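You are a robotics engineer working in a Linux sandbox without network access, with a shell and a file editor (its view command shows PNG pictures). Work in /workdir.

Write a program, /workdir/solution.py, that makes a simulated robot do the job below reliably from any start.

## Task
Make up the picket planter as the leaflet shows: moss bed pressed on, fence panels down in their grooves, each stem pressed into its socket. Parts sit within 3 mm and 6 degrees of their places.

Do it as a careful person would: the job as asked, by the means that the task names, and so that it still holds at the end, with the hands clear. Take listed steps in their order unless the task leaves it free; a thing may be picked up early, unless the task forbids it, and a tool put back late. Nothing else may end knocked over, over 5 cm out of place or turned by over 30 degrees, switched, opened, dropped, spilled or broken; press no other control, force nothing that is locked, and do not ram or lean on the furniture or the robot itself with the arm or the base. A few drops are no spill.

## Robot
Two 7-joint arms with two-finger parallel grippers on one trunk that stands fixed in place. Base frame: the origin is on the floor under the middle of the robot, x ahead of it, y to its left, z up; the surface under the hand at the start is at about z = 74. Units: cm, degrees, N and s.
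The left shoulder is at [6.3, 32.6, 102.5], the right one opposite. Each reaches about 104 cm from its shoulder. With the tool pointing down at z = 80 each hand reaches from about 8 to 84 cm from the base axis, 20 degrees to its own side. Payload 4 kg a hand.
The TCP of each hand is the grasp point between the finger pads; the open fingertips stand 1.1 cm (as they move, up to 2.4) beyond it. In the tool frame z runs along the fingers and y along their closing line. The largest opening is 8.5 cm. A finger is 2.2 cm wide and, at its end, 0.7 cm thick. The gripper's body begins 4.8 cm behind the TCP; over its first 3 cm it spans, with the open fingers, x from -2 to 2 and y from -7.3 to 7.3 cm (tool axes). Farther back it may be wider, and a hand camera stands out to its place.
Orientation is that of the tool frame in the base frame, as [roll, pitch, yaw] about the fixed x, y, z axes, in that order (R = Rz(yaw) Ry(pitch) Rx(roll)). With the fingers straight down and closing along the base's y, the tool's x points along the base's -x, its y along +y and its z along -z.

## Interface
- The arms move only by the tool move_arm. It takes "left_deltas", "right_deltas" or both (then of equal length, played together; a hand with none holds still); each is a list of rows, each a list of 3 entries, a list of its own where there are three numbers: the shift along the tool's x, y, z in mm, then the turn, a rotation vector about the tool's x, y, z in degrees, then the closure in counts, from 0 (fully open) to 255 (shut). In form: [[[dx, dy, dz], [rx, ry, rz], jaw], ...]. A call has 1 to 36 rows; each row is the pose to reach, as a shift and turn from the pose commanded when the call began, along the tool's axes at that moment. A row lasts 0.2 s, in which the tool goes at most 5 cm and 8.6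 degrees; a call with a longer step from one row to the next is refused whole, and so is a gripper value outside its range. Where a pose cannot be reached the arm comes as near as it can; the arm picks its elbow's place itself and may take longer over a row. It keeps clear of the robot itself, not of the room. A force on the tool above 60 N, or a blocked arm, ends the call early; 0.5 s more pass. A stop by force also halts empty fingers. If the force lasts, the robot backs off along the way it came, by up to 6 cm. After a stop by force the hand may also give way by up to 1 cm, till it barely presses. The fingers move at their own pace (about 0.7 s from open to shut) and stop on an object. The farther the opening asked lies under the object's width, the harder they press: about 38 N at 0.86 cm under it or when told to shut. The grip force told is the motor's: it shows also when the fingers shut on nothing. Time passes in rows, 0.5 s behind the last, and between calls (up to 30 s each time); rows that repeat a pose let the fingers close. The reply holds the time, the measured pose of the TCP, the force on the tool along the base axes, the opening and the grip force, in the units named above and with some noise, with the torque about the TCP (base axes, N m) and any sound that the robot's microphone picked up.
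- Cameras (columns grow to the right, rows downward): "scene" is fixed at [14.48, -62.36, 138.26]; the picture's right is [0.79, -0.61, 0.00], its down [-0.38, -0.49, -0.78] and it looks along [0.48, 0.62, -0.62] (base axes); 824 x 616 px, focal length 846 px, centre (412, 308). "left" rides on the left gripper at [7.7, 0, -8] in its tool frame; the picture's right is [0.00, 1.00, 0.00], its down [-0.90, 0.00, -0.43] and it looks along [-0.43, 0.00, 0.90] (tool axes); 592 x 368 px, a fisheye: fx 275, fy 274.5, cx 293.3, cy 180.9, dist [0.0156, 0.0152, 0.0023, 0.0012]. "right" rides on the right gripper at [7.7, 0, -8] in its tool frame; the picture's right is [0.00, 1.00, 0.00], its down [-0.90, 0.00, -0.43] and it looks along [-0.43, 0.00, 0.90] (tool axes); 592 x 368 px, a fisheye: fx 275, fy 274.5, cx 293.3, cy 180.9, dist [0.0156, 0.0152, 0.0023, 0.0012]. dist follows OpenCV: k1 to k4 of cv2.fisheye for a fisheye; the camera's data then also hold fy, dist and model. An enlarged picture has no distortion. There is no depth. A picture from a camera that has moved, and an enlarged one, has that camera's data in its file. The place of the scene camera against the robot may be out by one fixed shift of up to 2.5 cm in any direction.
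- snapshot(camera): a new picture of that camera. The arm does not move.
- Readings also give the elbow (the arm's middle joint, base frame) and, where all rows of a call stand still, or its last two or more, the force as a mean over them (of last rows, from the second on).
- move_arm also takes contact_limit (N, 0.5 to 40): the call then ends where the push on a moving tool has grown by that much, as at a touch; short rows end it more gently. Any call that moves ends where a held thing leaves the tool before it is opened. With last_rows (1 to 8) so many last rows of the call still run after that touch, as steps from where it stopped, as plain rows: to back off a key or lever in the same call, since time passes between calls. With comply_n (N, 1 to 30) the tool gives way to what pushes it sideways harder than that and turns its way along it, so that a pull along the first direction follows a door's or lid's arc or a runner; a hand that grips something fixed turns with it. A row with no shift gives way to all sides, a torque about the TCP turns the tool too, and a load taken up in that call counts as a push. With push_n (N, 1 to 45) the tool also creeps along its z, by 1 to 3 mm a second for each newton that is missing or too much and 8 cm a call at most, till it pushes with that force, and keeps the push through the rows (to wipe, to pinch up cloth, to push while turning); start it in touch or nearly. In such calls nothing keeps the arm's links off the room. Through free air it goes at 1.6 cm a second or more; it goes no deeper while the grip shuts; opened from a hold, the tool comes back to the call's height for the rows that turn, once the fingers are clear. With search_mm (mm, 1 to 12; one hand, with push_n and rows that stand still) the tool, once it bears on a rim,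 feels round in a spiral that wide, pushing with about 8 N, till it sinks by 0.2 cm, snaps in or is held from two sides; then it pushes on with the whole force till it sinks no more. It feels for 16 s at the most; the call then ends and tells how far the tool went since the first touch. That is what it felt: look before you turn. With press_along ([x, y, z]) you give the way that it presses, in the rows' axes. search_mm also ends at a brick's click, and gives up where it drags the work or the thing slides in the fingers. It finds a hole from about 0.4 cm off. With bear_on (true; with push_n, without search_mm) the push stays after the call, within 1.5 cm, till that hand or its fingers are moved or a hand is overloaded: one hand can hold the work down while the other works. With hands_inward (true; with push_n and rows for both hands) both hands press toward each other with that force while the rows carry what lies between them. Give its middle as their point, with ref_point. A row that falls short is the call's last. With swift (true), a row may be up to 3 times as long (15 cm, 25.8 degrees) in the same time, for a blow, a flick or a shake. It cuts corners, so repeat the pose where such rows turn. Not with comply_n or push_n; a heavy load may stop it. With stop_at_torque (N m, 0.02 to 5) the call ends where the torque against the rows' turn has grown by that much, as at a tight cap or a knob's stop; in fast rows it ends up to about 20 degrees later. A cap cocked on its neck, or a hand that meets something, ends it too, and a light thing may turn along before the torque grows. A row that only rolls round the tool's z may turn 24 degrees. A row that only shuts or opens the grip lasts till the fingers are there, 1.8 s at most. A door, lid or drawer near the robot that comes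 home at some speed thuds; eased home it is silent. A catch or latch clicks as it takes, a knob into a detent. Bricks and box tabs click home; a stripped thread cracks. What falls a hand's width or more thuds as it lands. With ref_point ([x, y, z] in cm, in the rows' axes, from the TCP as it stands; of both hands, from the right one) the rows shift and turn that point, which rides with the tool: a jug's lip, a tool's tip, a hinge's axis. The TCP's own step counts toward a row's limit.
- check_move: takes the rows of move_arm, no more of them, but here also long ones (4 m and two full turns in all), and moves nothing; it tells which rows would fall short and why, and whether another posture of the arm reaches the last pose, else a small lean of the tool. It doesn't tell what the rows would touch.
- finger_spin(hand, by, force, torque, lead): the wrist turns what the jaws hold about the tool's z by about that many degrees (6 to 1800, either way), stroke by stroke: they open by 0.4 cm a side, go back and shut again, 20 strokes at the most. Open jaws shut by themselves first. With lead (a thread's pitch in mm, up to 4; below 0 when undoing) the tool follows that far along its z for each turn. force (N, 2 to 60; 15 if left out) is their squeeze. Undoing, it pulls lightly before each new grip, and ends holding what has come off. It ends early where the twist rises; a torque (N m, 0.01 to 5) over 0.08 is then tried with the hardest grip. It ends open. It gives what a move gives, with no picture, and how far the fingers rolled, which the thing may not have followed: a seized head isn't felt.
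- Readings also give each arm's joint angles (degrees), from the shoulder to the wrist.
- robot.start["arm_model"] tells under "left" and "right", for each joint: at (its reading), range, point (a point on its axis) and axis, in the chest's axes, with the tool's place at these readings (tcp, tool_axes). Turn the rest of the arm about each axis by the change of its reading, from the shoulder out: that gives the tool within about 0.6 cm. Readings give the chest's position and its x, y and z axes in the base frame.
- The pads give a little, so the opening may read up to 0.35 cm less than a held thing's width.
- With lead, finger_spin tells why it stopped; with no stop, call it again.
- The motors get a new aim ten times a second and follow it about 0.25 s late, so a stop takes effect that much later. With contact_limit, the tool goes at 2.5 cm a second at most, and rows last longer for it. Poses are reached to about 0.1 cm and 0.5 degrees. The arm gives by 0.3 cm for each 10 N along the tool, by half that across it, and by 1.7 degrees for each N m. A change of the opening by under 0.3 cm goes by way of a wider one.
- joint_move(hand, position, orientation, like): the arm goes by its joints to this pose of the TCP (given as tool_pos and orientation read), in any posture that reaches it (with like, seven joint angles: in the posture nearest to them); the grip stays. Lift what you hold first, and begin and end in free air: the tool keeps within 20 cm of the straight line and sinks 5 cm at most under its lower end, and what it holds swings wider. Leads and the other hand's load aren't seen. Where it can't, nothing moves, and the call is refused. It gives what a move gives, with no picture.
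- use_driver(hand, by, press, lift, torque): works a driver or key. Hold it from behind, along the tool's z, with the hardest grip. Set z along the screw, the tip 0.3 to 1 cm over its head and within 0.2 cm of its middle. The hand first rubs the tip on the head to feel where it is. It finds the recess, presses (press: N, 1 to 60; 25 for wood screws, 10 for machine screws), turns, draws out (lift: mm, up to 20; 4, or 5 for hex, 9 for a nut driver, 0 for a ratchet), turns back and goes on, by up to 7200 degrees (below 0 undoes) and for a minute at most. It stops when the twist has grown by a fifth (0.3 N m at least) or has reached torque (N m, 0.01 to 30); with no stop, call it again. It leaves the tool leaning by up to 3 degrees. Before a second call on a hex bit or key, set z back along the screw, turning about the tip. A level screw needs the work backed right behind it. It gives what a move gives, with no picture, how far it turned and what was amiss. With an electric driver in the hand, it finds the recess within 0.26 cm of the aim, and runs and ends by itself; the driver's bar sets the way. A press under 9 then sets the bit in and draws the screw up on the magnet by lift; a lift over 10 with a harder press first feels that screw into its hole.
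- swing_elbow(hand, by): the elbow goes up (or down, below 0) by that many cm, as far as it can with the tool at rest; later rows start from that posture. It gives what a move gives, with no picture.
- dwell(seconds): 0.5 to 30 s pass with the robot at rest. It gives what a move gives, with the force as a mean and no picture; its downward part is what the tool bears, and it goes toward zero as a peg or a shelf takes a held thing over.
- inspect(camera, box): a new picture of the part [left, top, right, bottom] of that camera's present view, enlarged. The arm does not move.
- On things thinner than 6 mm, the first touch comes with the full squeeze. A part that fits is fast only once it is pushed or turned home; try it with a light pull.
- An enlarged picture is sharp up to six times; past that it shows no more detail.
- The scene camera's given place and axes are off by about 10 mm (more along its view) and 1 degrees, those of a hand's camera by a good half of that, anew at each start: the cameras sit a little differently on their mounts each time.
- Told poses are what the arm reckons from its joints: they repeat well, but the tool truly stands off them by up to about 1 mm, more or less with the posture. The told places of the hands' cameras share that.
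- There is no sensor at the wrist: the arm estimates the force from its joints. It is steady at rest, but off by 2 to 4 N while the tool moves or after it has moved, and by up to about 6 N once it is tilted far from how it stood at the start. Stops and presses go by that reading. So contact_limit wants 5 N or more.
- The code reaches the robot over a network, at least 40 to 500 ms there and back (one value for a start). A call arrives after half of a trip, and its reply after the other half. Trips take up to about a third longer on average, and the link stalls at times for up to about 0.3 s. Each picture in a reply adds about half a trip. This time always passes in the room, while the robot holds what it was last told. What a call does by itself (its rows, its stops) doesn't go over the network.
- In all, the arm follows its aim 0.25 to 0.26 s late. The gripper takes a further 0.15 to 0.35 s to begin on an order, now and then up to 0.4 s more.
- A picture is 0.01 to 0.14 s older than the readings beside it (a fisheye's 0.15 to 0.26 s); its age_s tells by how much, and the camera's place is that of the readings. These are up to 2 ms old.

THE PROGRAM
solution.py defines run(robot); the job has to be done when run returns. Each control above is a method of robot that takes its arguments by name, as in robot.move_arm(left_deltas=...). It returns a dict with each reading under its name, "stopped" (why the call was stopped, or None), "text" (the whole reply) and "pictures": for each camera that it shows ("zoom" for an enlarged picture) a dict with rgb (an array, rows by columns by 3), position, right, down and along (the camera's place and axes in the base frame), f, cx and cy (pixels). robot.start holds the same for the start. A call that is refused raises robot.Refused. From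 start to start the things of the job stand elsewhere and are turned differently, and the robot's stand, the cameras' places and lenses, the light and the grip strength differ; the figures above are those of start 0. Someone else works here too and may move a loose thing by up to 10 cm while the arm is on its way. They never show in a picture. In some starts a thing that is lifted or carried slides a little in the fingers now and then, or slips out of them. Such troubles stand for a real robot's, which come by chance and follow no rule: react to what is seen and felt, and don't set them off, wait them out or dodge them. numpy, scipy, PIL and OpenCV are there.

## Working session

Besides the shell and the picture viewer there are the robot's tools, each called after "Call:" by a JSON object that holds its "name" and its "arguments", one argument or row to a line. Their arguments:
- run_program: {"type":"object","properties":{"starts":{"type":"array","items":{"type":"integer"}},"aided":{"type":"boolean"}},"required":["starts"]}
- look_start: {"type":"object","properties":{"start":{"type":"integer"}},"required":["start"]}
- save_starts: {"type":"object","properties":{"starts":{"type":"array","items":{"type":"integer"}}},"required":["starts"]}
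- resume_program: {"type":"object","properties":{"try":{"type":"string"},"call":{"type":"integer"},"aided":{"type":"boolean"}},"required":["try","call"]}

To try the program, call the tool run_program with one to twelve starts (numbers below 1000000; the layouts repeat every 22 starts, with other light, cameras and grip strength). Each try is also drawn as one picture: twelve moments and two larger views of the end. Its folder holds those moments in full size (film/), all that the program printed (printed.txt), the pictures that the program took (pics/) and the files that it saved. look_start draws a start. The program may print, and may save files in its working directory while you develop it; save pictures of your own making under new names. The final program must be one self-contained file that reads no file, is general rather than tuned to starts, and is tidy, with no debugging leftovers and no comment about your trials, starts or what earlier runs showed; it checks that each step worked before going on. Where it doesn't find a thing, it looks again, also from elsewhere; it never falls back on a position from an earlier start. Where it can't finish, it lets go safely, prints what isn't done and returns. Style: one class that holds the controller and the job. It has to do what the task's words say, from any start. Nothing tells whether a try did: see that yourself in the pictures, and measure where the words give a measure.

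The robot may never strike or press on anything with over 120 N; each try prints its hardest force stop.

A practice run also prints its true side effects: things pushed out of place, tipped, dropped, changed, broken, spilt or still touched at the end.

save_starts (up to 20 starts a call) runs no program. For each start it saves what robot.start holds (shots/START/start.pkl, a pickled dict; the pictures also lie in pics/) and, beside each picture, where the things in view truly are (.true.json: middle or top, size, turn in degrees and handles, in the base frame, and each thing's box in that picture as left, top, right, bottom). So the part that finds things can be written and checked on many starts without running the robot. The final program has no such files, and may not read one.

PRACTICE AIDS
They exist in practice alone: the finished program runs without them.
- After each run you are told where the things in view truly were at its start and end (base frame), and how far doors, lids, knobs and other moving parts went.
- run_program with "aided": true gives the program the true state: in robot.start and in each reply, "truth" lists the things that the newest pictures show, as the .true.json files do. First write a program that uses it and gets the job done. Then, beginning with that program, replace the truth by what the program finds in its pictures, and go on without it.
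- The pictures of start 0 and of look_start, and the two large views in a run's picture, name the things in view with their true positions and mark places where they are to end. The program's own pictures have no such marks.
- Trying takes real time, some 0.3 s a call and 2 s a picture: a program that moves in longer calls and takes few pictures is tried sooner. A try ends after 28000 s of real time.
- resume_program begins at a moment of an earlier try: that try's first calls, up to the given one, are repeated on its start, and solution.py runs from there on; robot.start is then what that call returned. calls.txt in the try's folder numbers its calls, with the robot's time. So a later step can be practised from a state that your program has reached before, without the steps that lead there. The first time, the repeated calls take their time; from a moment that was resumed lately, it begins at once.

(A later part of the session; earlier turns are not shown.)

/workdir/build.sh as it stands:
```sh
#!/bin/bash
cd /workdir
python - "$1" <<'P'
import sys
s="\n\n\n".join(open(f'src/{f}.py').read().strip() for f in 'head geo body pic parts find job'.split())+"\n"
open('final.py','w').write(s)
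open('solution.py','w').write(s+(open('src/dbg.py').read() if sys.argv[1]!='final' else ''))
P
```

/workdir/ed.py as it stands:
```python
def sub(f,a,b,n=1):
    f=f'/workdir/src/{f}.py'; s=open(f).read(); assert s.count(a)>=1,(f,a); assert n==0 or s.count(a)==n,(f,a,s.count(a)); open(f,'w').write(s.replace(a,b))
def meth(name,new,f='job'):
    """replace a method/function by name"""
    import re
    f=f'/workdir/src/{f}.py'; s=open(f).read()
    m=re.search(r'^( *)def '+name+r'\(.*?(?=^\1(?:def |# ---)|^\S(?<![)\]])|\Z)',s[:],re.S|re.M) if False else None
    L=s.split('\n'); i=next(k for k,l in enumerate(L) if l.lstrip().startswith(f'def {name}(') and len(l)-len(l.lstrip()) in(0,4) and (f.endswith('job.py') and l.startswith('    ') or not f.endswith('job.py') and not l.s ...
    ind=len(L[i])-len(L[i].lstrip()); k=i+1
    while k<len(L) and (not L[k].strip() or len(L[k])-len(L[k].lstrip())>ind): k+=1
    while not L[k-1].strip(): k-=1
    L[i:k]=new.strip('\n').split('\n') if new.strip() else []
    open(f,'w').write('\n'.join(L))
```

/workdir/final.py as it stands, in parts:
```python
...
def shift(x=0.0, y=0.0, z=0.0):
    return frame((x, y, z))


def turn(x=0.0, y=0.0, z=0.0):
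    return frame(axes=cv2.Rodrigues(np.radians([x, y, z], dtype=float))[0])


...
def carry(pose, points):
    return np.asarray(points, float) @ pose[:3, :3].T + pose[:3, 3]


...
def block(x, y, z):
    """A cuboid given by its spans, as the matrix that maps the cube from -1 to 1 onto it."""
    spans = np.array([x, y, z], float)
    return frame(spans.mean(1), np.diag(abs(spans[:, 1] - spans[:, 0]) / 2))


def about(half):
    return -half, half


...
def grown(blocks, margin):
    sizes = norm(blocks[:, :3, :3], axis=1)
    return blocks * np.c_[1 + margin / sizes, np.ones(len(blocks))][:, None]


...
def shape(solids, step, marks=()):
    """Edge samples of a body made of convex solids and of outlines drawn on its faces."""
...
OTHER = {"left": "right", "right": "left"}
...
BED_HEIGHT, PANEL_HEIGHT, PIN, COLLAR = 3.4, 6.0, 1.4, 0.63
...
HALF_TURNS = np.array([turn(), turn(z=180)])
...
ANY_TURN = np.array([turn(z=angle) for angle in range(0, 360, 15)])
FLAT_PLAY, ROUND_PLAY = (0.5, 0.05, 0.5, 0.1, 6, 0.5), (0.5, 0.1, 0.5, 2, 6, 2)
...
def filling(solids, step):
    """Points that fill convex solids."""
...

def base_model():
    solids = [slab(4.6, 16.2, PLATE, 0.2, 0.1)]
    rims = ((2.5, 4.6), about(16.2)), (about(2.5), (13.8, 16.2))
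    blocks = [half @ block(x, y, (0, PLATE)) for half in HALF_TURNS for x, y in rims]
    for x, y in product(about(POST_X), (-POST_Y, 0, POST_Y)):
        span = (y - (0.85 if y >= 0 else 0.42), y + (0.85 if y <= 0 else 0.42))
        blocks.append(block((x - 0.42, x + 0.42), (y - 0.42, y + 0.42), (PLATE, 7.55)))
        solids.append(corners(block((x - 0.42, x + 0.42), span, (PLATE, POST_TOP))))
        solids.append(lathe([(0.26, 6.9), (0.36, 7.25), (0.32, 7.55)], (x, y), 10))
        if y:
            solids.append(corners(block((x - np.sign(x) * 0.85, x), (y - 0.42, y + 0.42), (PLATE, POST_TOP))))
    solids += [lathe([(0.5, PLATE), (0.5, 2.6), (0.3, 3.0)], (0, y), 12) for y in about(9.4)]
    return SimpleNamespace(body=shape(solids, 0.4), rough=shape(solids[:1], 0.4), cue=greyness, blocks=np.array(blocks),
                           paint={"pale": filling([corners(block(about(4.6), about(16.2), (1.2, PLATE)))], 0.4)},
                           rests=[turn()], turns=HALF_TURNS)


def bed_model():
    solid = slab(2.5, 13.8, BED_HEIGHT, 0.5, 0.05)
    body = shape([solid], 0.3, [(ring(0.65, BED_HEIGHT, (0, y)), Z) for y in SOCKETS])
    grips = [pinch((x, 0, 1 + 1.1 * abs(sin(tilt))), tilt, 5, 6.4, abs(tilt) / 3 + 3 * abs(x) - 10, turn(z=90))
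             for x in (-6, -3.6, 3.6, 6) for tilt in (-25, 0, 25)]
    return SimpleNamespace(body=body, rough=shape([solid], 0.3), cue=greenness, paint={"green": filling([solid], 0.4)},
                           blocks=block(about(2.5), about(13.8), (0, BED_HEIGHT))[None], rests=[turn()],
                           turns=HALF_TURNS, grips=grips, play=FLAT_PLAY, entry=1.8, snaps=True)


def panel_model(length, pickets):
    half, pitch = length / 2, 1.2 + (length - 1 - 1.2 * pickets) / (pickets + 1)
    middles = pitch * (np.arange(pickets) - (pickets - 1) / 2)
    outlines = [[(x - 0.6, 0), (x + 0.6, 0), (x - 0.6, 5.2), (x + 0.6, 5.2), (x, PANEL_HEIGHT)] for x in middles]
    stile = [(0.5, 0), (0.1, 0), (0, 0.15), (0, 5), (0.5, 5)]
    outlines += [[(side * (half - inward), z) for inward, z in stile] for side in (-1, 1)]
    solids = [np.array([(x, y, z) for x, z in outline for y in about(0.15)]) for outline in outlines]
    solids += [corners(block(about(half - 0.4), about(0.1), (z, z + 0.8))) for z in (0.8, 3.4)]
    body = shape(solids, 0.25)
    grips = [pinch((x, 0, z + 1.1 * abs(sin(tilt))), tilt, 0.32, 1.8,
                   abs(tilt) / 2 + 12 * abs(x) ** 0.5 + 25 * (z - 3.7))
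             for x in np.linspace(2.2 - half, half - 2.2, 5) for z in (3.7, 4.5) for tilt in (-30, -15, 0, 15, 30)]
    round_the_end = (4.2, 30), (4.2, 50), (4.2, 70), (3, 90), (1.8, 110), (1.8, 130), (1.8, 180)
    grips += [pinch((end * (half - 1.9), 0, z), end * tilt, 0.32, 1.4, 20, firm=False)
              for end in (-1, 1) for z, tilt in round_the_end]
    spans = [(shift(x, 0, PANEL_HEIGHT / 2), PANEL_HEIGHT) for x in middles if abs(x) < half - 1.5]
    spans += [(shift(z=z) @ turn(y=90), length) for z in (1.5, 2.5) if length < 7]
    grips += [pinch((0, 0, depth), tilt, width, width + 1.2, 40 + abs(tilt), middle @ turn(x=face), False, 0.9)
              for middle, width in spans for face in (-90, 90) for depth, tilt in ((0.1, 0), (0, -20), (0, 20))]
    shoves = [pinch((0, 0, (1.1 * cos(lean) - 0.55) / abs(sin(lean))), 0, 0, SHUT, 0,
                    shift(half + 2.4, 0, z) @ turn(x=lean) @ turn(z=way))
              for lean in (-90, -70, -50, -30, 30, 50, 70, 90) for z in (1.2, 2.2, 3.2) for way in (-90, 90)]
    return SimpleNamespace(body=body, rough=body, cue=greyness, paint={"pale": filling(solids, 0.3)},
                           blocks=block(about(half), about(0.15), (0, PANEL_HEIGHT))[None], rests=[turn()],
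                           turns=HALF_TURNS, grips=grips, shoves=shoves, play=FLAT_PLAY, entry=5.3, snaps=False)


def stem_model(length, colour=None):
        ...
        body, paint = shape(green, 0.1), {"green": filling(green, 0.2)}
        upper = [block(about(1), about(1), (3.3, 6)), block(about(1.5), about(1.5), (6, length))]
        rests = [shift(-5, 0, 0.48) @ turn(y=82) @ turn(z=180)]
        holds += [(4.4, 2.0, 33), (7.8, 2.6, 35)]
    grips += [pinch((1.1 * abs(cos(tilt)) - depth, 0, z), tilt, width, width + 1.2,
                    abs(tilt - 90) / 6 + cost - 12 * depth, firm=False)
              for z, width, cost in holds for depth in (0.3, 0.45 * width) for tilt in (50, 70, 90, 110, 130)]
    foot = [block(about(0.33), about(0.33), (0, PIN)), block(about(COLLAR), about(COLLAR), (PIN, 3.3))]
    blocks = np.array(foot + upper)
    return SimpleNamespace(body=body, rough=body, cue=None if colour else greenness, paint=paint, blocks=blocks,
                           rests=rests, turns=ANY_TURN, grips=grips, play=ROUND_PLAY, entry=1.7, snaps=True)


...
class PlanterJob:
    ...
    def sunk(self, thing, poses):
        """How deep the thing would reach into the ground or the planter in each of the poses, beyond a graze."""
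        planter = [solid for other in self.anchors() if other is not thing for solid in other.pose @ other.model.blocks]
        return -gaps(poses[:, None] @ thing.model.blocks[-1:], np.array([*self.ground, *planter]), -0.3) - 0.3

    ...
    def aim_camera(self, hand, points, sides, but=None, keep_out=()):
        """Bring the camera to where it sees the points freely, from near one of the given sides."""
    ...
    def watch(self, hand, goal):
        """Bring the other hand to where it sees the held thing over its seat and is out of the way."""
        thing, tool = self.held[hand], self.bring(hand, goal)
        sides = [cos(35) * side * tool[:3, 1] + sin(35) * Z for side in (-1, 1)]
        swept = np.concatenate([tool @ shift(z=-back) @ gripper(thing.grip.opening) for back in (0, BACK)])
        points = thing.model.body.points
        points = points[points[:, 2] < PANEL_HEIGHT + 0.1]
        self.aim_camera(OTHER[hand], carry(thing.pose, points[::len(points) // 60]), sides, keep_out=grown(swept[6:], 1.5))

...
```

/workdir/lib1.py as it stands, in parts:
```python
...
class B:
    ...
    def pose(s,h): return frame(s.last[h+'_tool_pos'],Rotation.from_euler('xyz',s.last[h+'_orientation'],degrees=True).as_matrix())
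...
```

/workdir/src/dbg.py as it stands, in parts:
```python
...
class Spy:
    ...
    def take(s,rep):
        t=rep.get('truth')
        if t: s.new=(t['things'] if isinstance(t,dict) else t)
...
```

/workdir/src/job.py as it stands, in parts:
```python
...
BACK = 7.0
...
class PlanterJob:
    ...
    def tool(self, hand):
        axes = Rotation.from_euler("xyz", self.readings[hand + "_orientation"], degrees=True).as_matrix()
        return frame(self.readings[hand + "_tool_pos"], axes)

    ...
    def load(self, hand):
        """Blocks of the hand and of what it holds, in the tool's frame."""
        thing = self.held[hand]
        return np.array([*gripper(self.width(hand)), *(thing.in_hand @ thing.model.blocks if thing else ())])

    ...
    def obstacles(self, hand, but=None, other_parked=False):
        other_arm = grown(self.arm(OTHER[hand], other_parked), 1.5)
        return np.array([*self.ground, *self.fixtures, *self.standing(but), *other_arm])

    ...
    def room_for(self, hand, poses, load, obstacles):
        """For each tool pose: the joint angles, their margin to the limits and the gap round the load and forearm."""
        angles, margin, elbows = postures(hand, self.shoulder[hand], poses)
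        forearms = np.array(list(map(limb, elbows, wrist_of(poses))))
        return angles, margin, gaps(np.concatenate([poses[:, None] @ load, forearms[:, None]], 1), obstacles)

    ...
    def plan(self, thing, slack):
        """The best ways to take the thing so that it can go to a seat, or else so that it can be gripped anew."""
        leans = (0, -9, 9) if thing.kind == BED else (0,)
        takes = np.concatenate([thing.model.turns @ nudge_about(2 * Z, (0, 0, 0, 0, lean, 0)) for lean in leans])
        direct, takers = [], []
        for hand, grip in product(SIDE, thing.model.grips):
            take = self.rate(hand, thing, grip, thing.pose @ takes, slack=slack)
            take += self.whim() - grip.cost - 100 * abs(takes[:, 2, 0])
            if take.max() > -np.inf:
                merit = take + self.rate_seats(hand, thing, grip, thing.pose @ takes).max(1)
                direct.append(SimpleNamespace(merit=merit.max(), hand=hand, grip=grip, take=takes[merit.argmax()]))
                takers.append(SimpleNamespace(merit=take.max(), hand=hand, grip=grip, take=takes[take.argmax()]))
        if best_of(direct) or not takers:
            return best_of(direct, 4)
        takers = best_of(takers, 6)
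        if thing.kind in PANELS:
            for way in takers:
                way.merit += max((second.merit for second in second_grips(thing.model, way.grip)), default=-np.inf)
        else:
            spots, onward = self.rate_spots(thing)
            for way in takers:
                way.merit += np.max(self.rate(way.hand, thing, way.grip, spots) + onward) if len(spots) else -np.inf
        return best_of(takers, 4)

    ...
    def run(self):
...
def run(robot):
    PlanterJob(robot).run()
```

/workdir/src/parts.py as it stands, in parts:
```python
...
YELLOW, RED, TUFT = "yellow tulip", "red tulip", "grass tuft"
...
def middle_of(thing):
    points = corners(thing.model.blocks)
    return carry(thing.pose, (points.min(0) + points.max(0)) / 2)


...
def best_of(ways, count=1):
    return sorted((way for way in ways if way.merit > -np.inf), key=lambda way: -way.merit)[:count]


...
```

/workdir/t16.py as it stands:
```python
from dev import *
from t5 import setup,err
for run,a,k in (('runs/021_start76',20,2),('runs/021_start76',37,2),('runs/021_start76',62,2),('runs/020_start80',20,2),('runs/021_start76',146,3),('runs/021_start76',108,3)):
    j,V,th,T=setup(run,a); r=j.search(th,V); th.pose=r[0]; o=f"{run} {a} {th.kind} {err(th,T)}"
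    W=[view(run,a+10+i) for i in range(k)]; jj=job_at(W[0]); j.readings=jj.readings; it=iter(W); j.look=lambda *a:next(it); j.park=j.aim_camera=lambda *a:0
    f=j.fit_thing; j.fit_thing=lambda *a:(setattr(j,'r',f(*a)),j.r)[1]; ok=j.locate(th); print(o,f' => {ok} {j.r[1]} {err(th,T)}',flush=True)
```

```bash
cd /workdir && python - <<'E'
from ed import *
sub('parts','''                           rests=[turn()], turns=HALF_TURNS)''','''                           core=blocks[0], rests=[turn()], turns=HALF_TURNS)''')
sub('parts','''    return SimpleNamespace(body=body, rough=shape([solid], 0.3), cue=greenness, paint={"green": filling([solid], 0.4)},
                           blocks=block(about(2.5), about(13.8), (0, BED_HEIGHT))[None], rests=[turn()],
                           turns=HALF_TURNS, grips=grips, play=FLAT_PLAY, entry=1.8, snaps=True)''','''    core = block(about(2.5), about(13.8), (0, BED_HEIGHT))
    return SimpleNamespace(body=body, rough=shape([solid], 0.3), cue=greenness, paint={"green": filling([solid], 0.4)},
                           blocks=core[None], core=core, rests=[turn()], turns=HALF_TURNS,
                           grips=grips, play=FLAT_PLAY, entry=1.8, snaps=True)''')
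sub('parts','''    return SimpleNamespace(body=body, rough=body, cue=greyness, paint={"pale": filling(solids, 0.3)},
                           blocks=block(about(half), about(0.15), (0, PANEL_HEIGHT))[None], rests=[turn()],
                           turns=HALF_TURNS, grips=grips, shoves''','''    core = block(about(half), about(0.15), (0, PANEL_HEIGHT))
    return SimpleNamespace(body=body, rough=body, cue=greyness, paint={"pale": filling(solids, 0.3)},
                           blocks=core[None], core=core, rests=[turn()], turns=HALF_TURNS,
                           grips=grips, shoves''')
sub('parts','''    blocks = np.array(foot + upper)
    return SimpleNamespace(body=body, rough=body, cue=None if colour else greenness, paint=paint, blocks=blocks,
                           rests=rests, turns=ANY_TURN, grips=grips, play''','''    core = block(about(0.4), about(0.4), (PIN, length - 1.5))
    return SimpleNamespace(body=body, rough=body, cue=None if colour else greenness, paint=paint,
                           blocks=np.array(foot + upper), core=core, rests=rests, turns=ANY_TURN,
                           grips=grips, play''')
sub('parts','''def base_model():''','''# A model has: body and rough, its edges in full and in outline; cue and paint, its colours; blocks, which enclose it, and
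# core, which lies within it; rests, its attitudes on the board; turns, those in which it looks the same. A part also has
# grips; play, how far it may shift in the fingers; entry, the height over its seat at which it is lined up; and snaps.
def base_model():''')
sub('job','poses[:, None] @ thing.model.blocks[-1:], np.array([*self.ground, *planter])','poses[:, None] @ thing.model.core, np.array([*self.ground, *planter])')
sub('job','''        self.aim_camera(OTHER[hand], carry(thing.pose, points[::len(points) // 60]), sides, keep_out=grown(swept[6:], 1.5))''','''        points = carry(thing.pose, points[::len(points) // 60])
        self.aim_camera(OTHER[hand], points, sides, keep_out=grown(swept[6:], 1.5))''')
sub('parts','''# A model has: body and rough, its edges in full and in outline; cue and paint, its colours; blocks, which enclose it, and
# core, which lies within it; rests, its attitudes on the board; turns, those in which it looks the same. A part also has
# grips; play, how far it may shift in the fingers; entry, the height over its seat at which it is lined up; and snaps.
''','''# A model has: body and rough, its edges in full and in outline; cue and paint, its colours; blocks, which enclose
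# it; core, which lies within it; rests, its attitudes on the board; turns, those in which it looks the same.
# A part also has: grips; play, how far it may shift in the fingers; entry, the height over its seat at which it
# is lined up; snaps, whether it is heard to go home.
''')
E
./build.sh; awk 'length>120 {print FILENAME":"FNR":"$0}' final.py; tail -12 fake.py; export OMP_NUM_THREADS=1; python t16.py | cut -c1-170; python t5.py 'runs/021_start[78][81]' | grep "=>" | sed 's/\[[^|]*|//' | cut -c1-170
```

```text
def one(n):
    import io,contextlib
    t=time.time(); j=Fake(n)
    try:
        with contextlib.redirect_stdout(io.StringIO()): j.run()
    except RuntimeError as e: j.notes.append(f'<<{e}>>')
    return f"{n} {len(j.placed())} t={j.t:.0f} cpu={time.time()-t:.0f} "+' '.join(j.notes)
if __name__=='__main__':
    if len(sys.argv)>1: j=Fake(int(sys.argv[1]),True); j.run(); print(j.t,j.notes)
    else:
        from multiprocessing import Pool
        for l in Pool(2).imap(one,range(22)): print(l,flush=True)
runs/021_start76 20 moss bed d=[-0.16 -0.22  0.13] yaw 1/-90 tilt 1/0  => True [0.98 0.52] d=[-0.09 -0.08  0.08] yaw 0/-90 tilt 1/0
runs/021_start76 37 moss bed d=[-0.19 -0.44 -0.17] yaw 1/-89 tilt 0/0  => True [0.82 0.58] d=[-0.06 -0.07  0.09] yaw 1/-89 tilt 5/0
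runs/021_start76 62 moss bed d=[-0.48  0.61  0.  ] yaw -0/89 tilt 0/0  => True [0.39 0.87] d=[-0.05  0.1  -0.01] yaw -1/89 tilt 0/0
runs/020_start80 20 moss bed d=[-0.21  0.14  0.  ] yaw -0/-90 tilt 0/0  => True [0.39 0.86] d=[ 0.07  0.1  -0.01] yaw 0/-90 tilt 0/0
runs/021_start76 146 short panel d=[-0.91 -0.16  0.18] yaw 86/-2 tilt 86/90  => True [0.88 0.76 0.47] d=[-0.07  0.08  0.  ] yaw -2/-2 tilt 87/90
runs/021_start76 108 short panel d=[-0.1   0.16 -0.44] yaw 4/0 tilt 79/68  => True [0.88 0.57 0.68] d=[-0.15  0.18  0.08] yaw 0/0 tilt 69/68
021_start78 20  1 0.67 d=[-0.31  0.05  0.  ] yaw -12/78 tilt 0/0 => True [0.7  0.98] d=[-0.04 -0.04 -0.05] yaw -12/78 tilt 0/0 4.1s
021_start78 77  1 0.27 d=[-0.12  0.2   0.2 ] yaw -6/-14 tilt 88/90 => True [0.46 0.81 0.35] d=[-0.08 -0.05 -0.1 ] yaw -13/-14 tilt 90/90 10.4s
021_start78 103  1 0.63 d=[-0.02 -0.22  0.12] yaw 4/5 tilt 86/90 => True [0.77 0.62 0.47] d=[-0.02  0.09 -0.09] yaw 5/5 tilt 90/90 11.9s
021_start78 129  1 0.50 d=[0.06 0.24 0.1 ] yaw -24/-21 tilt 90/86 => True [0.62 0.62] d=[ 0.03  0.02 -0.08] yaw -42/-21 tilt 86/86 6.2s
021_start78 149  1 0.56 d=[-0.04  0.16  0.03] yaw 4/-10 tilt 84/87 => True [0.64 0.65] d=[-0.08 -0.04 -0.05] yaw -5/-10 tilt 89/87 5.7s
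021_start81 20  1 0.68 d=[ 0.01 -0.05  0.38] yaw -0/-90 tilt 1/0 => True [0.93 0.82] d=[-0.07  0.11 -0.27] yaw 0/-90 tilt 0/0 3.4s
021_start81 60  1 0.32 d=[ 0.08 -0.08 -0.33] yaw -2/-87 tilt 89/90 => True [0.6  0.8  0.73] d=[-0.15 -0.1  -0.26] yaw -32/-87 tilt 90/90 10.6s
021_start81 86  1 0.55 d=[-0.01 -0.09 -0.22] yaw 82/84 tilt 90/90 => True [0.7  0.6  0.47] d=[ 0.07  0.02 -0.04] yaw 84/84 tilt 90/90 11.4s
021_start81 112  1 0.45 d=[ 0.06 -0.06  0.08] yaw 54/55 tilt 92/96 => True [0.5  0.63] d=[ 0.01  0.11 -0.13] yaw 48/55 tilt 96/96 6.3s
021_start81 144  1 0.20 d=[ 0.06  0.06 -0.11] yaw -46/79 tilt 19/19 => True [0.76 0.64] d=[-0.07  0.04 -0.08] yaw -47/79 tilt 20/19 4.5s
021_start81 166  1 0.64 d=[-0.   -0.04 -0.2 ] yaw 86/79 tilt 83/82 => True [0.66 0.77] d=[-0.08  0.02 -0.11] yaw 87/79 tilt 83/82 5.7s
021_start81 183  1 0.66 d=[-0.09 -0.11 -0.2 ] yaw -15/-63 tilt 76/79 => True [0.67 0.8 ] d=[-0.04 -0.03 -0.27] yaw -15/-63 tilt 76/79 5.2s
021_start81 227  1 0.63 d=[-0.05 -0.02 -0.08] yaw -73/-81 tilt 83/83 => True [0.69 0.82] d=[-0.15 -0.03 -0.03] yaw -74/-81 tilt 83/83 5.9s
021_start81 247  1 0.48 d=[-0.09 -0.03  0.02] yaw -75/-90 tilt 84/86 => True [0.61 0.5 ] d=[0.02 0.03 0.11] yaw -80/-90 tilt 86/86 6.3s
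021_start81 283  1 0.52 d=[ 0.03 -0.09 -0.29] yaw -40/-25 tilt 96/97 => True [0.57 0.57] d=[-0.03  0.01 -0.13] yaw -39/-25 tilt 98/97 6.0s
```

```bash
cd /workdir && export OMP_NUM_THREADS=1; python - <<'E' | cut -c1-330
from fake import *
from multiprocessing import Pool
for l in Pool(2).imap(one,(11,17,18,13)): print(l,flush=True)
E
./build.sh
```

```text
11 13 t=830 cpu=41 mL73(10,0) lL71(9,0) lL71(9,0) lL71(10,0) lL71(9,0) sL67(10,2) sL74(10,2) yR114(9,0) yR114(9,0) gR126* gR59(9,2) gR121* gL56(8,0) rR114(10,0) rR114(9,0)
17 13 t=920 cpu=38 mL57(10,0) lL71(10,1) lL61(10,0) lL71(10,0) lL71(10,0) sL67(10,2) sL64(10,1) yR114(10,0) yR108(10,0) gL54(8,0) [no grass tuft can be taken] gR105* gR56(8,0) rR114(10,0) rR109(10,0)
18 13 t=856 cpu=33 mR73(10,0) lL71(10,0) lL61(9,1) lL71(9,1) lL66(9,2) sL67(10,2) sR68(10,2) yR114(9,0) yR114(10,0) gR123* gR59(8,0) gR120* gL56(8,0) rR114(10,0) rR114(9,0)
13 13 t=865 cpu=44 mL73(9,2) lL71(9,0) lL71(10,0) lL71(10,0) lL71(10,0) sL67(10,2) sL74(10,2) yR114(9,0) yR112(10,0) gR122* gL56(8,0) gR88* [the right hand has no free way]* gR56(9,2) rR114(10,0) rR109(10,0)
```

```bash
cd /workdir && export OMP_NUM_THREADS=1; cat > t.py <<'E'
from fake import *
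class F(Fake):
    def plan(s,th,slack):
        r=super().plan(th,slack)
        if th.kind==TUFT: print('plan',s.setbacks,slack,middle_of(th),[(w.hand,round(w.merit),w.grip.firm,(th.pose@w.take@w.grip.tool)[:3,2]) for w in r])
        return r
    def approach(s,th,w):
        r=super().approach(th,w)
        if th.kind==TUFT: 
            g=th.pose@w.take@w.grip.tool@shift(z=-BACK); print('  approach',r,w.hand,s.room_for(w.hand,g[None],s.load(w.hand),s.obstacles(w.hand)))
        return r
j=F(17); j.run()
E
python t.py | cut -c1-300
```

```text
plan 0 0 [ 84.9 -14.2  75.5] [('left', 54, True, array([ 0.5 , -0.66, -0.56])), ('left', 47, True, array([ 0.5 , -0.66, -0.56]))]
  approach True left (array([[ 18.41,  69.61,  -5.32,  57.44, -81.88,  23.7 , 105.16]]), array([40.]), array([1.81]))
plan 0 0 [ 71.6 -46.   75.1] []
plan 0 0.25 [ 71.6 -46.   75.1] []
plan 0 0.5 [ 71.6 -46.   75.1] []
Setback: no grass tuft can be taken.
plan 1 0 [ 71.6 -46.   75.1] [('right', 105, False, array([-0.07, -0.33, -0.94]))]
  approach True right (array([[   3.13,   60.21,   11.4 ,   49.99,    9.83,   73.45, -151.76]]), array([23.24]), array([2.5]))
plan 0 0 [ 78.05 -35.91  76.42] [('right', 56, True, array([ 0.37,  0.63, -0.68])), ('right', 47, True, array([ 0.37,  0.63, -0.68]))]
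  approach True right (array([[-38.96,  68.8 , -37.96,  59.02, -14.78,  53.04,  93.33]]), array([40.]), array([1.81]))
The planter is made up.
```

```bash
cd /workdir && export OMP_NUM_THREADS=1; python - <<'E'
from ed import *
sub('job','takers = best_of(takers, 6)','takers = best_of(takers, 16)')
E
python t.py | cut -c1-260; ./build.sh
```

```text
plan 0 0 [ 84.9 -14.2  75.5] [('left', 54, True, array([ 0.5 , -0.66, -0.56])), ('left', 47, True, array([ 0.5 , -0.66, -0.56]))]
  approach True left (array([[ 18.41,  69.61,  -5.32,  57.44, -81.88,  23.7 , 105.16]]), array([40.]), array([1.81]))
plan 0 0 [ 71.6 -46.   75.1] [('right', 103, False, array([-0.07, -0.33, -0.94])), ('right', 92, False, array([-0.19, -0.12, -0.97])), ('right', 78, False, array([-0.19, -0.12, -0.97])), ('right', 78, False, array([-0.19, -0.12, -0.97]))]
  approach True right (array([[   3.13,   60.21,   11.4 ,   49.99,    9.83,   73.45, -151.76]]), array([23.24]), array([2.5]))
plan 0 0 [ 78.05 -35.91  76.42] [('right', 56, True, array([ 0.37,  0.63, -0.68])), ('right', 47, True, array([ 0.37,  0.63, -0.68]))]
  approach True right (array([[-38.96,  68.8 , -37.96,  59.02, -14.78,  53.04,  93.33]]), array([40.]), array([1.81]))
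The planter is made up.
```

Call:
{"name": "run_program", "arguments": {
  "starts": [83,84,85,86,87,88,89,90,91,92],
  "aided": true
}}

```text
start 83: the program ran to its end; ended at 1174 s after 466 calls; force stops 0; side effects: none; picture: runs/022_start83/film.png
truly, at the start (base frame, cm): long fence panel middle [63.0, 40.5, 78.1], turned 0.0 degrees; long fence panel middle [63.0, 36.3, 78.1], turned 0.0 degrees; long fence panel middle [63.0, 32.1, 78.1], turned 0.0 degrees; long fence panel middle [63.0, 27.9, 78.1], turned 0.0 degrees; short fence panel middle [63.0, 23.7, 78.1], turned 0.0 degrees; short fence panel middle [63.0, 19.5, 78.1], turned 0.0 degrees; moss bed middle [77.8, 17.5, 76.9], turned -95.0 degrees; red tulip middle [68.0, -24.5, 81.7], turned -90.0 degrees; grass tuft middle [71.6, -46.0, 75.1], turned 122.0 degrees; yellow tulip middle [68.0, -31.0, 82.3], turned -90.0 degrees; yellow tulip middle [57.5, -37.5, 82.3], turned -90.0 degrees; grass tuft middle [84.9, -14.2, 75.5], turned -143.0 degrees; red tulip middle [57.5, -31.0, 81.7], turned -90.0 degrees; planter base middle [62.0, 0.0, 79.0], turned -90.0 degrees; planter kit board middle [66.0, 0.0, 75.4], turned -90.0 degrees
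truly, at the end (base frame, cm): long fence panel middle [58.4, 7.6, 79.7], turned -90.0 degrees; long fence panel middle [58.5, -7.6, 79.7], turned -90.0 degrees; long fence panel middle [65.6, -7.5, 79.7], turned -90.0 degrees; long fence panel middle [65.6, 7.6, 79.7], turned -90.0 degrees; short fence panel middle [62.1, -15.2, 79.7], turned 0.0 degrees; short fence panel middle [62.0, 15.2, 79.7], turned 0.0 degrees; moss bed middle [62.0, 0.0, 78.5], turned -90.0 degrees; red tulip middle [62.1, -11.7, 85.1], turned -90.0 degrees; grass tuft middle [62.0, -7.0, 83.8], turned 73.0 degrees; yellow tulip middle [62.0, -2.3, 85.7], turned -89.0 degrees; yellow tulip middle [62.0, 2.4, 85.7], turned -93.0 degrees; grass tuft middle [62.0, 7.1, 83.8], turned 178.0 degrees; red tulip middle [62.0, 11.8, 85.1], turned -91.0 degrees
Setback: the grass tuft slipped out of the fingers.
The planter is made up.

start 84: the program ran to its end; ended at 1248 s after 478 calls; force stops 0; side effects: none; picture: runs/022_start84/film.png
truly, at the start (base frame, cm): long fence panel middle [58.0, 30.5, 78.1], turned 0.0 degrees; long fence panel middle [58.0, 26.3, 78.1], turned 0.0 degrees; long fence panel middle [58.0, 22.1, 78.1], turned 0.0 degrees; long fence panel middle [58.0, 17.9, 78.1], turned 0.0 degrees; short fence panel middle [58.0, 13.7, 78.1], turned 0.0 degrees; short fence panel middle [58.0, 9.5, 78.1], turned 0.0 degrees; moss bed middle [70.9, -16.0, 76.9], turned 73.0 degrees; red tulip middle [63.0, -34.5, 81.7], turned -90.0 degrees; grass tuft middle [59.9, -55.2, 75.7], turned 142.0 degrees; yellow tulip middle [63.0, -41.0, 82.3], turned -90.0 degrees; yellow tulip middle [52.5, -47.5, 82.3], turned -90.0 degrees; grass tuft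 middle [44.6, -51.4, 76.0], turned 70.0 degrees; red tulip middle [52.5, -41.0, 81.7], turned -90.0 degrees; planter base middle [57.0, -10.0, 79.0], turned -90.0 degrees; planter kit board middle [61.0, -10.0, 75.4], turned -90.0 degrees
truly, at the end (base frame, cm): long fence panel middle [53.5, -17.6, 79.7], turned -90.0 degrees; long fence panel middle [53.4, -2.4, 79.7], turned 90.0 degrees; long fence panel middle [60.6, -17.5, 79.7], turned 90.0 degrees; long fence panel middle [60.6, -2.4, 79.7], turned -90.0 degrees; short fence panel middle [57.1, -25.2, 79.7], turned -1.0 degrees; short fence panel middle [57.0, 5.2, 79.7], turned 0.0 degrees; moss bed middle [57.0, -10.0, 78.5], turned 90.0 degrees; red tulip middle [57.0, -21.7, 85.1], turned -87.0 degrees; grass tuft middle [57.0, -17.0, 83.8], turned 49.0 degrees; yellow tulip middle [57.0, -12.3, 85.7], turned -87.0 degrees; yellow tulip middle [57.0, -7.6, 85.7], turned -89.0 degrees; grass tuft middle [57.0, -3.0, 83.8], turned -1.0 degrees; red tulip middle [57.0, 1.8, 85.1], turned -87.0 degrees
Setback: the short panel slipped out of the fingers.
The planter is made up.

start 85: the program ran to its end; ended at 1076 s after 462 calls; force stops 0; side effects: none; picture: runs/022_start85/film.png
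truly, at the start (base frame, cm): long fence panel middle [53.0, 40.5, 78.1], turned 0.0 degrees; long fence panel middle [53.0, 36.3, 78.1], turned 0.0 degrees; long fence panel middle [53.0, 32.1, 78.1], turned 0.0 degrees; long fence panel middle [53.0, 27.9, 78.1], turned 0.0 degrees; short fence panel middle [53.0, 23.7, 78.1], turned 0.0 degrees; short fence panel middle [53.0, 19.5, 78.1], turned 0.0 degrees; moss bed middle [64.8, 5.7, 76.9], turned 108.0 degrees; red tulip middle [58.0, -24.5, 81.7], turned -90.0 degrees; grass tuft middle [41.0, -14.2, 76.3], turned -10.0 degrees; yellow tulip middle [58.0, -31.0, 82.3], turned -90.0 degrees; yellow tulip middle [47.5, -37.5, 82.3], turned -90.0 degrees; grass tuft middle [75.2, -15.4, 75.1], turned -34.0 degrees; red tulip middle [47.5, -31.0, 81.7], turned -90.0 degrees; planter base middle [52.0, 0.0, 79.0], turned -90.0 degrees; planter kit board middle [56.0, 0.0, 75.4], turned -90.0 degrees
truly, at the end (base frame, cm): long fence panel middle [48.5, 7.6, 79.7], turned -90.0 degrees; long fence panel middle [48.5, -7.5, 79.7], turned 90.0 degrees; long fence panel middle [55.7, 7.6, 79.7], turned 90.0 degrees; long fence panel middle [55.6, -7.6, 79.7], turned -90.0 degrees; short fence panel middle [52.0, 15.2, 79.7], turned 1.0 degrees; short fence panel middle [52.0, -15.1, 79.7], turned 0.0 degrees; moss bed middle [52.0, 0.0, 78.5], turned 90.0 degrees; red tulip middle [52.0, -11.7, 85.1], turned -89.0 degrees; grass tuft middle [52.0, 7.1, 83.8], turned -1.0 degrees; yellow tulip middle [52.0, -2.3, 85.7], turned -90.0 degrees; yellow tulip middle [52.0, 2.4, 85.7], turned -90.0 degrees; grass tuft middle [52.0, -7.0, 83.8], turned 1.0 degrees; red tulip middle [52.0, 11.8, 85.1], turned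 -88.0 degrees
Setback: the grass tuft slipped out of the fingers.
The planter is made up.

start 86: the program ran to its end; ended at 985 s after 394 calls; force stops 0; side effects: none; picture: runs/022_start86/film.png
truly, at the start (base frame, cm): long fence panel middle [48.0, 30.5, 78.1], turned 0.0 degrees; long fence panel middle [48.0, 26.3, 78.1], turned 0.0 degrees; long fence panel middle [48.0, 22.1, 78.1], turned 0.0 degrees; long fence panel middle [48.0, 17.9, 78.1], turned 0.0 degrees; short fence panel middle [48.0, 13.7, 78.1], turned 0.0 degrees; short fence panel middle [48.0, 9.5, 78.1], turned 0.0 degrees; moss bed middle [62.5, -30.0, 76.9], turned 74.0 degrees; red tulip middle [53.0, -34.5, 81.7], turned -90.0 degrees; grass tuft middle [57.1, -54.5, 76.0], turned 164.0 degrees; yellow tulip middle [53.0, -41.0, 82.3], turned -90.0 degrees; yellow tulip middle [42.5, -47.5, 82.3], turned -90.0 degrees; grass tuft middle [35.2, -36.2, 76.0], turned 28.0 degrees; red tulip middle [42.5, -41.0, 81.7], turned -90.0 degrees; planter base middle [47.0, -10.0, 79.0], turned -90.0 degrees; planter kit board middle [51.0, -10.0, 75.4], turned -90.0 degrees; planter leaflet middle [81.3, -17.2, 87.3], turned -89.0 degrees
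truly, at the end (base frame, cm): long fence panel middle [43.5, -2.4, 79.7], turned -90.0 degrees; long fence panel middle [43.5, -17.6, 79.7], turned -90.0 degrees; long fence panel middle [50.6, -2.4, 79.7], turned -90.0 degrees; long fence panel middle [50.7, -17.6, 79.7], turned -90.0 degrees; short fence panel middle [47.1, -25.2, 79.7], turned 0.0 degrees; short fence panel middle [47.0, 5.2, 79.7], turned 0.0 degrees; moss bed middle [47.0, -10.0, 78.5], turned 90.0 degrees; red tulip middle [47.1, -21.7, 85.1], turned -91.0 degrees; grass tuft middle [47.0, -2.9, 83.8], turned 2.0 degrees; yellow tulip middle [47.0, -12.3, 85.7], turned -89.0 degrees; yellow tulip middle [47.0, -7.6, 85.7], turned -89.0 degrees; grass tuft middle [47.0, -17.0, 83.8], turned 144.0 degrees; red tulip middle [47.0, 1.8, 85.1], turned -90.0 degrees
The planter is made up.

start 87: the program ran to its end; ended at 1048 s after 382 calls; force stops 0; side effects: none; picture: runs/022_start87/film.png
truly, at the start (base frame, cm): long fence panel middle [53.0, 40.5, 78.1], turned 0.0 degrees; long fence panel middle [53.0, 36.3, 78.1], turned 0.0 degrees; long fence panel middle [53.0, 32.1, 78.1], turned 0.0 degrees; long fence panel middle [53.0, 27.9, 78.1], turned 0.0 degrees; short fence panel middle [53.0, 23.7, 78.1], turned 0.0 degrees; short fence panel middle [53.0, 19.5, 78.1], turned 0.0 degrees; moss bed middle [66.3, 3.7, 76.9], turned -74.0 degrees; red tulip middle [58.0, -24.5, 81.7], turned -90.0 degrees; grass tuft middle [71.7, -18.9, 76.3], turned 75.0 degrees; yellow tulip middle [58.0, -31.0, 82.3], turned -90.0 degrees; yellow tulip middle [47.5, -37.5, 82.3], turned -90.0 degrees; grass tuft middle [42.5, -28.8, 76.3], turned -158.0 degrees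; red tulip middle [47.5, -31.0, 81.7], turned -90.0 degrees; planter base middle [52.0, 0.0, 79.0], turned -90.0 degrees; planter kit board middle [56.0, 0.0, 75.4], turned -90.0 degrees
truly, at the end (base frame, cm): long fence panel middle [48.4, 7.6, 79.7], turned -90.0 degrees; long fence panel middle [48.4, -7.7, 79.7], turned -90.0 degrees; long fence panel middle [55.6, 7.6, 79.7], turned 90.0 degrees; long fence panel middle [55.7, -7.6, 79.7], turned -90.0 degrees; short fence panel middle [52.0, 15.2, 79.7], turned 0.0 degrees; short fence panel middle [52.0, -15.2, 79.7], turned 0.0 degrees; moss bed middle [52.0, 0.0, 78.5], turned -90.0 degrees; red tulip middle [52.0, -11.7, 85.1], turned -91.0 degrees; grass tuft middle [52.0, -7.0, 83.8], turned 145.0 degrees; yellow tulip middle [52.0, -2.3, 85.7], turned -90.0 degrees; yellow tulip middle [52.0, 2.4, 85.7], turned -90.0 degrees; grass tuft middle [52.0, 7.1, 83.8], turned 0.0 degrees; red tulip middle [52.0, 11.8, 85.1], turned -91.0 degrees
The planter is made up.

start 88: the program ran to its end; ended at 994 s after 412 calls; force stops 0; side effects: none; picture: runs/022_start88/film.png
truly, at the start (base frame, cm): long fence panel middle [53.0, 40.5, 78.1], turned 0.0 degrees; long fence panel middle [53.0, 36.3, 78.1], turned 0.0 degrees; long fence panel middle [53.0, 32.1, 78.1], turned 0.0 degrees; long fence panel middle [53.0, 27.9, 78.1], turned 0.0 degrees; short fence panel middle [53.0, 23.7, 78.1], turned 0.0 degrees; short fence panel middle [53.0, 19.5, 78.1], turned 0.0 degrees; moss bed middle [62.6, -5.8, 76.9], turned -89.0 degrees; red tulip middle [58.0, -24.5, 81.7], turned -90.0 degrees; grass tuft middle [73.2, -20.3, 75.7], turned 143.0 degrees; yellow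 tulip middle [58.0, -31.0, 82.3], turned -90.0 degrees; yellow tulip middle [47.5, -37.5, 82.3], turned -90.0 degrees; grass tuft middle [41.3, -15.5, 76.0], turned 121.0 degrees; red tulip middle [47.5, -31.0, 81.7], turned -90.0 degrees; planter base middle [52.0, 0.0, 79.0], turned -90.0 degrees; planter kit board middle [56.0, 0.0, 75.4], turned -90.0 degrees
truly, at the end (base frame, cm): long fence panel middle [48.4, 7.7, 79.7], turned -90.0 degrees; long fence panel middle [48.4, -7.6, 79.7], turned -90.0 degrees; long fence panel middle [55.6, 7.6, 79.7], turned -90.0 degrees; long fence panel middle [55.6, -7.6, 79.7], turned -90.0 degrees; short fence panel middle [52.0, 15.2, 79.7], turned 0.0 degrees; short fence panel middle [52.1, -15.1, 79.7], turned 0.0 degrees; moss bed middle [52.0, 0.0, 78.5], turned -90.0 degrees; red tulip middle [52.0, -11.7, 85.1], turned -91.0 degrees; grass tuft middle [52.0, -7.0, 83.8], turned -105.0 degrees; yellow tulip middle [52.0, -2.3, 85.7], turned -89.0 degrees; yellow tulip middle [52.0, 2.4, 85.7], turned -92.0 degrees; grass tuft middle [52.0, 7.1, 83.8], turned 36.0 degrees; red tulip middle [52.0, 11.8, 85.1], turned -90.0 degrees
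The planter is made up.

start 89: the program ran to its end; ended at 896 s after 381 calls; force stops 0; side effects: none; picture: runs/022_start89/film.png
truly, at the start (base frame, cm): long fence panel middle [53.0, 35.5, 78.1], turned 0.0 degrees; long fence panel middle [53.0, 31.3, 78.1], turned 0.0 degrees; long fence panel middle [53.0, 27.1, 78.1], turned 0.0 degrees; long fence panel middle [53.0, 22.9, 78.1], turned 0.0 degrees; short fence panel middle [53.0, 18.7, 78.1], turned 0.0 degrees; short fence panel middle [53.0, 14.5, 78.1], turned 0.0 degrees; moss bed middle [66.7, -4.5, 76.9], turned -102.0 degrees; red tulip middle [58.0, -29.5, 81.7], turned -90.0 degrees; grass tuft middle [39.3, -14.2, 76.0], turned 151.0 degrees; yellow tulip middle [58.0, -36.0, 82.3], turned -90.0 degrees; yellow tulip middle [47.5, -42.5, 82.3], turned -90.0 degrees; grass tuft middle [38.4, -49.3, 75.1], turned 61.0 degrees; red tulip middle [47.5, -36.0, 81.7], turned -90.0 degrees; planter base middle [52.0, -5.0, 79.0], turned -90.0 degrees; planter kit board middle [56.0, -5.0, 75.4], turned -90.0 degrees; planter leaflet middle [90.3, 5.4, 87.3], turned -105.0 degrees
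truly, at the end (base frame, cm): long fence panel middle [48.4, 2.7, 79.7], turned -90.0 degrees; long fence panel middle [48.5, -12.6, 79.7], turned -90.0 degrees; long fence panel middle [55.6, 2.6, 79.7], turned -90.0 degrees; long fence panel middle [55.6, -12.6, 79.7], turned -90.0 degrees; short fence panel middle [52.1, -20.2, 79.7], turned 0.0 degrees; short fence panel middle [52.0, 10.2, 79.7], turned 0.0 degrees; moss bed middle [52.0, -5.0, 78.5], turned -90.0 degrees; red tulip middle [52.0, -16.7, 85.1], turned -90.0 degrees; grass tuft middle [52.1, 2.1, 83.8], turned 29.0 degrees; yellow tulip middle [52.0, -7.3, 85.7], turned -91.0 degrees; yellow tulip middle [52.0, -2.6, 85.7], turned -89.0 degrees; grass tuft middle [52.0, -12.0, 83.8], turned 73.0 degrees; red tulip middle [52.0, 6.8, 85.1], turned -91.0 degrees
The planter is made up.

start 90: the program ran to its end; ended at 1434 s after 515 calls; force stops 0; side effects: none; picture: runs/022_start90/film.png
truly, at the start (base frame, cm): long fence panel middle [58.0, 40.5, 78.1], turned 0.0 degrees; long fence panel middle [58.0, 36.3, 78.1], turned 0.0 degrees; long fence panel middle [58.0, 32.1, 78.1], turned 0.0 degrees; long fence panel middle [58.0, 27.9, 78.1], turned 0.0 degrees; short fence panel middle [58.0, 23.7, 78.1], turned 0.0 degrees; short fence panel middle [58.0, 19.5, 78.1], turned 0.0 degrees; moss bed middle [66.9, -5.3, 76.9], turned 93.0 degrees; red tulip middle [63.0, -24.5, 81.7], turned -90.0 degrees; grass tuft middle [49.8, -21.9, 76.3], turned -169.0 degrees; yellow tulip middle [63.0, -31.0, 82.3], turned -90.0 degrees; yellow tulip middle [52.5, -37.5, 82.3], turned -90.0 degrees; grass tuft middle [52.3, -44.0, 76.0], turned -130.0 degrees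; red tulip middle [52.5, -31.0, 81.7], turned -90.0 degrees; planter base middle [57.0, 0.0, 79.0], turned -90.0 degrees; planter kit board middle [61.0, 0.0, 75.4], turned -90.0 degrees
truly, at the end (base frame, cm): long fence panel middle [53.4, 7.5, 79.7], turned 90.0 degrees; long fence panel middle [53.5, -7.7, 79.7], turned 90.0 degrees; long fence panel middle [60.6, 7.5, 79.7], turned 90.0 degrees; long fence panel middle [60.6, -7.7, 79.7], turned 90.0 degrees; short fence panel middle [57.0, -15.2, 79.7], turned 0.0 degrees; short fence panel middle [57.0, 15.2, 79.7], turned 0.0 degrees; moss bed middle [57.0, -0.1, 78.5], turned 90.0 degrees; red tulip middle [57.0, -11.8, 85.1], turned -88.0 degrees; grass tuft middle [57.0, -7.1, 83.9], turned 174.0 degrees; yellow tulip middle [57.0, -2.4, 85.7], turned -90.0 degrees; yellow tulip middle [57.0, 2.3, 85.7], turned -90.0 degrees; grass tuft middle [57.0, 7.0, 83.8], turned 1.0 degrees; red tulip middle [57.1, 11.7, 85.1], turned -91.0 degrees
Setback: the long panel could not be made out in the hand.
Setback: the long panel has turned in the fingers.
Setback: the left hand has no free way.
Setback: it found no way there; nothing moved.
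Setback: it found no way there; nothing moved.
The planter is made up.

start 91: the program ran to its end; ended at 1246 s after 546 calls; force stops 0; side effects: none; picture: runs/022_start91/film.png
truly, at the start (base frame, cm): long fence panel middle [58.0, 30.5, 78.1], turned 0.0 degrees; long fence panel middle [58.0, 26.3, 78.1], turned 0.0 degrees; long fence panel middle [58.0, 22.1, 78.1], turned 0.0 degrees; long fence panel middle [58.0, 17.9, 78.1], turned 0.0 degrees; short fence panel middle [58.0, 13.7, 78.1], turned 0.0 degrees; short fence panel middle [58.0, 9.5, 78.1], turned 0.0 degrees; moss bed middle [68.5, -10.0, 76.9], turned -90.0 degrees; red tulip middle [63.0, -34.5, 81.7], turned -90.0 degrees; grass tuft middle [51.8, -30.1, 76.3], turned -87.0 degrees; yellow tulip middle [63.0, -41.0, 82.3], turned -90.0 degrees; yellow tulip middle [52.5, -47.5, 82.3], turned -90.0 degrees; grass tuft middle [82.7, -20.3, 75.1], turned 122.0 degrees; red tulip middle [52.5, -41.0, 81.7], turned -90.0 degrees; planter base middle [57.0, -10.0, 79.0], turned -90.0 degrees; planter kit board middle [61.0, -10.0, 75.4], turned -90.0 degrees
truly, at the end (base frame, cm): long fence panel middle [53.4, -17.6, 79.7], turned -90.0 degrees; long fence panel middle [53.5, -2.4, 79.7], turned -90.0 degrees; long fence panel middle [60.6, -17.5, 79.7], turned -90.0 degrees; long fence panel middle [60.6, -2.4, 79.7], turned -90.0 degrees; short fence panel middle [57.1, -25.1, 79.7], turned 0.0 degrees; short fence panel middle [57.0, 5.2, 79.7], turned 0.0 degrees; moss bed middle [57.0, -10.0, 78.5], turned -90.0 degrees; red tulip middle [57.0, -21.7, 85.1], turned -90.0 degrees; grass tuft middle [57.0, -2.9, 83.8], turned 0.0 degrees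; yellow tulip middle [57.0, -12.3, 85.7], turned -103.0 degrees; yellow tulip middle [57.0, -7.6, 85.7], turned -89.0 degrees; grass tuft middle [57.0, -17.0, 83.8], turned 106.0 degrees; red tulip middle [57.0, 1.8, 85.1], turned -88.0 degrees
Setback: the short panel slipped out of the fingers.
Setback: the short panel was missed by the fingers.
The planter is made up.

start 92: the program ran to its end; ended at 973 s after 391 calls; force stops 0; side effects: none; picture: runs/022_start92/film.png
truly, at the start (base frame, cm): long fence panel middle [53.0, 35.5, 78.1], turned 0.0 degrees; long fence panel middle [53.0, 31.3, 78.1], turned 0.0 degrees; long fence panel middle [53.0, 27.1, 78.1], turned 0.0 degrees; long fence panel middle [53.0, 22.9, 78.1], turned 0.0 degrees; short fence panel middle [53.0, 18.7, 78.1], turned 0.0 degrees; short fence panel middle [53.0, 14.5, 78.1], turned 0.0 degrees; moss bed middle [70.7, -4.6, 76.9], turned 92.0 degrees; red tulip middle [58.0, -29.5, 81.7], turned -90.0 degrees; grass tuft middle [68.4, -39.7, 76.3], turned -106.0 degrees; yellow tulip middle [58.0, -36.0, 82.3], turned -90.0 degrees; yellow tulip middle [47.5, -42.5, 82.3], turned -90.0 degrees; grass tuft middle [60.3, -24.9, 76.3], turned -125.0 degrees; red tulip middle [47.5, -36.0, 81.7], turned -90.0 degrees; planter base middle [52.0, -5.0, 79.0], turned -90.0 degrees; planter kit board middle [56.0, -5.0, 75.4], turned -90.0 degrees
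truly, at the end (base frame, cm): long fence panel middle [48.4, 2.6, 79.7], turned -90.0 degrees; long fence panel middle [48.5, -12.6, 79.7], turned -90.0 degrees; long fence panel middle [55.6, 2.6, 79.7], turned -90.0 degrees; long fence panel middle [55.6, -12.6, 79.7], turned -90.0 degrees; short fence panel middle [52.1, -20.2, 79.7], turned 0.0 degrees; short fence panel middle [52.0, 10.2, 79.7], turned 0.0 degrees; moss bed middle [52.0, -5.0, 78.5], turned 90.0 degrees; red tulip middle [52.1, -16.7, 85.1], turned -90.0 degrees; grass tuft middle [52.0, 2.1, 83.8], turned 0.0 degrees; yellow tulip middle [52.0, -7.3, 85.7], turned -91.0 degrees; yellow tulip middle [52.0, -2.6, 85.7], turned -90.0 degrees; grass tuft middle [52.1, -12.0, 83.8], turned -178.0 degrees; red tulip middle [52.0, 6.8, 85.1], turned -89.0 degrees
The planter is made up.
```

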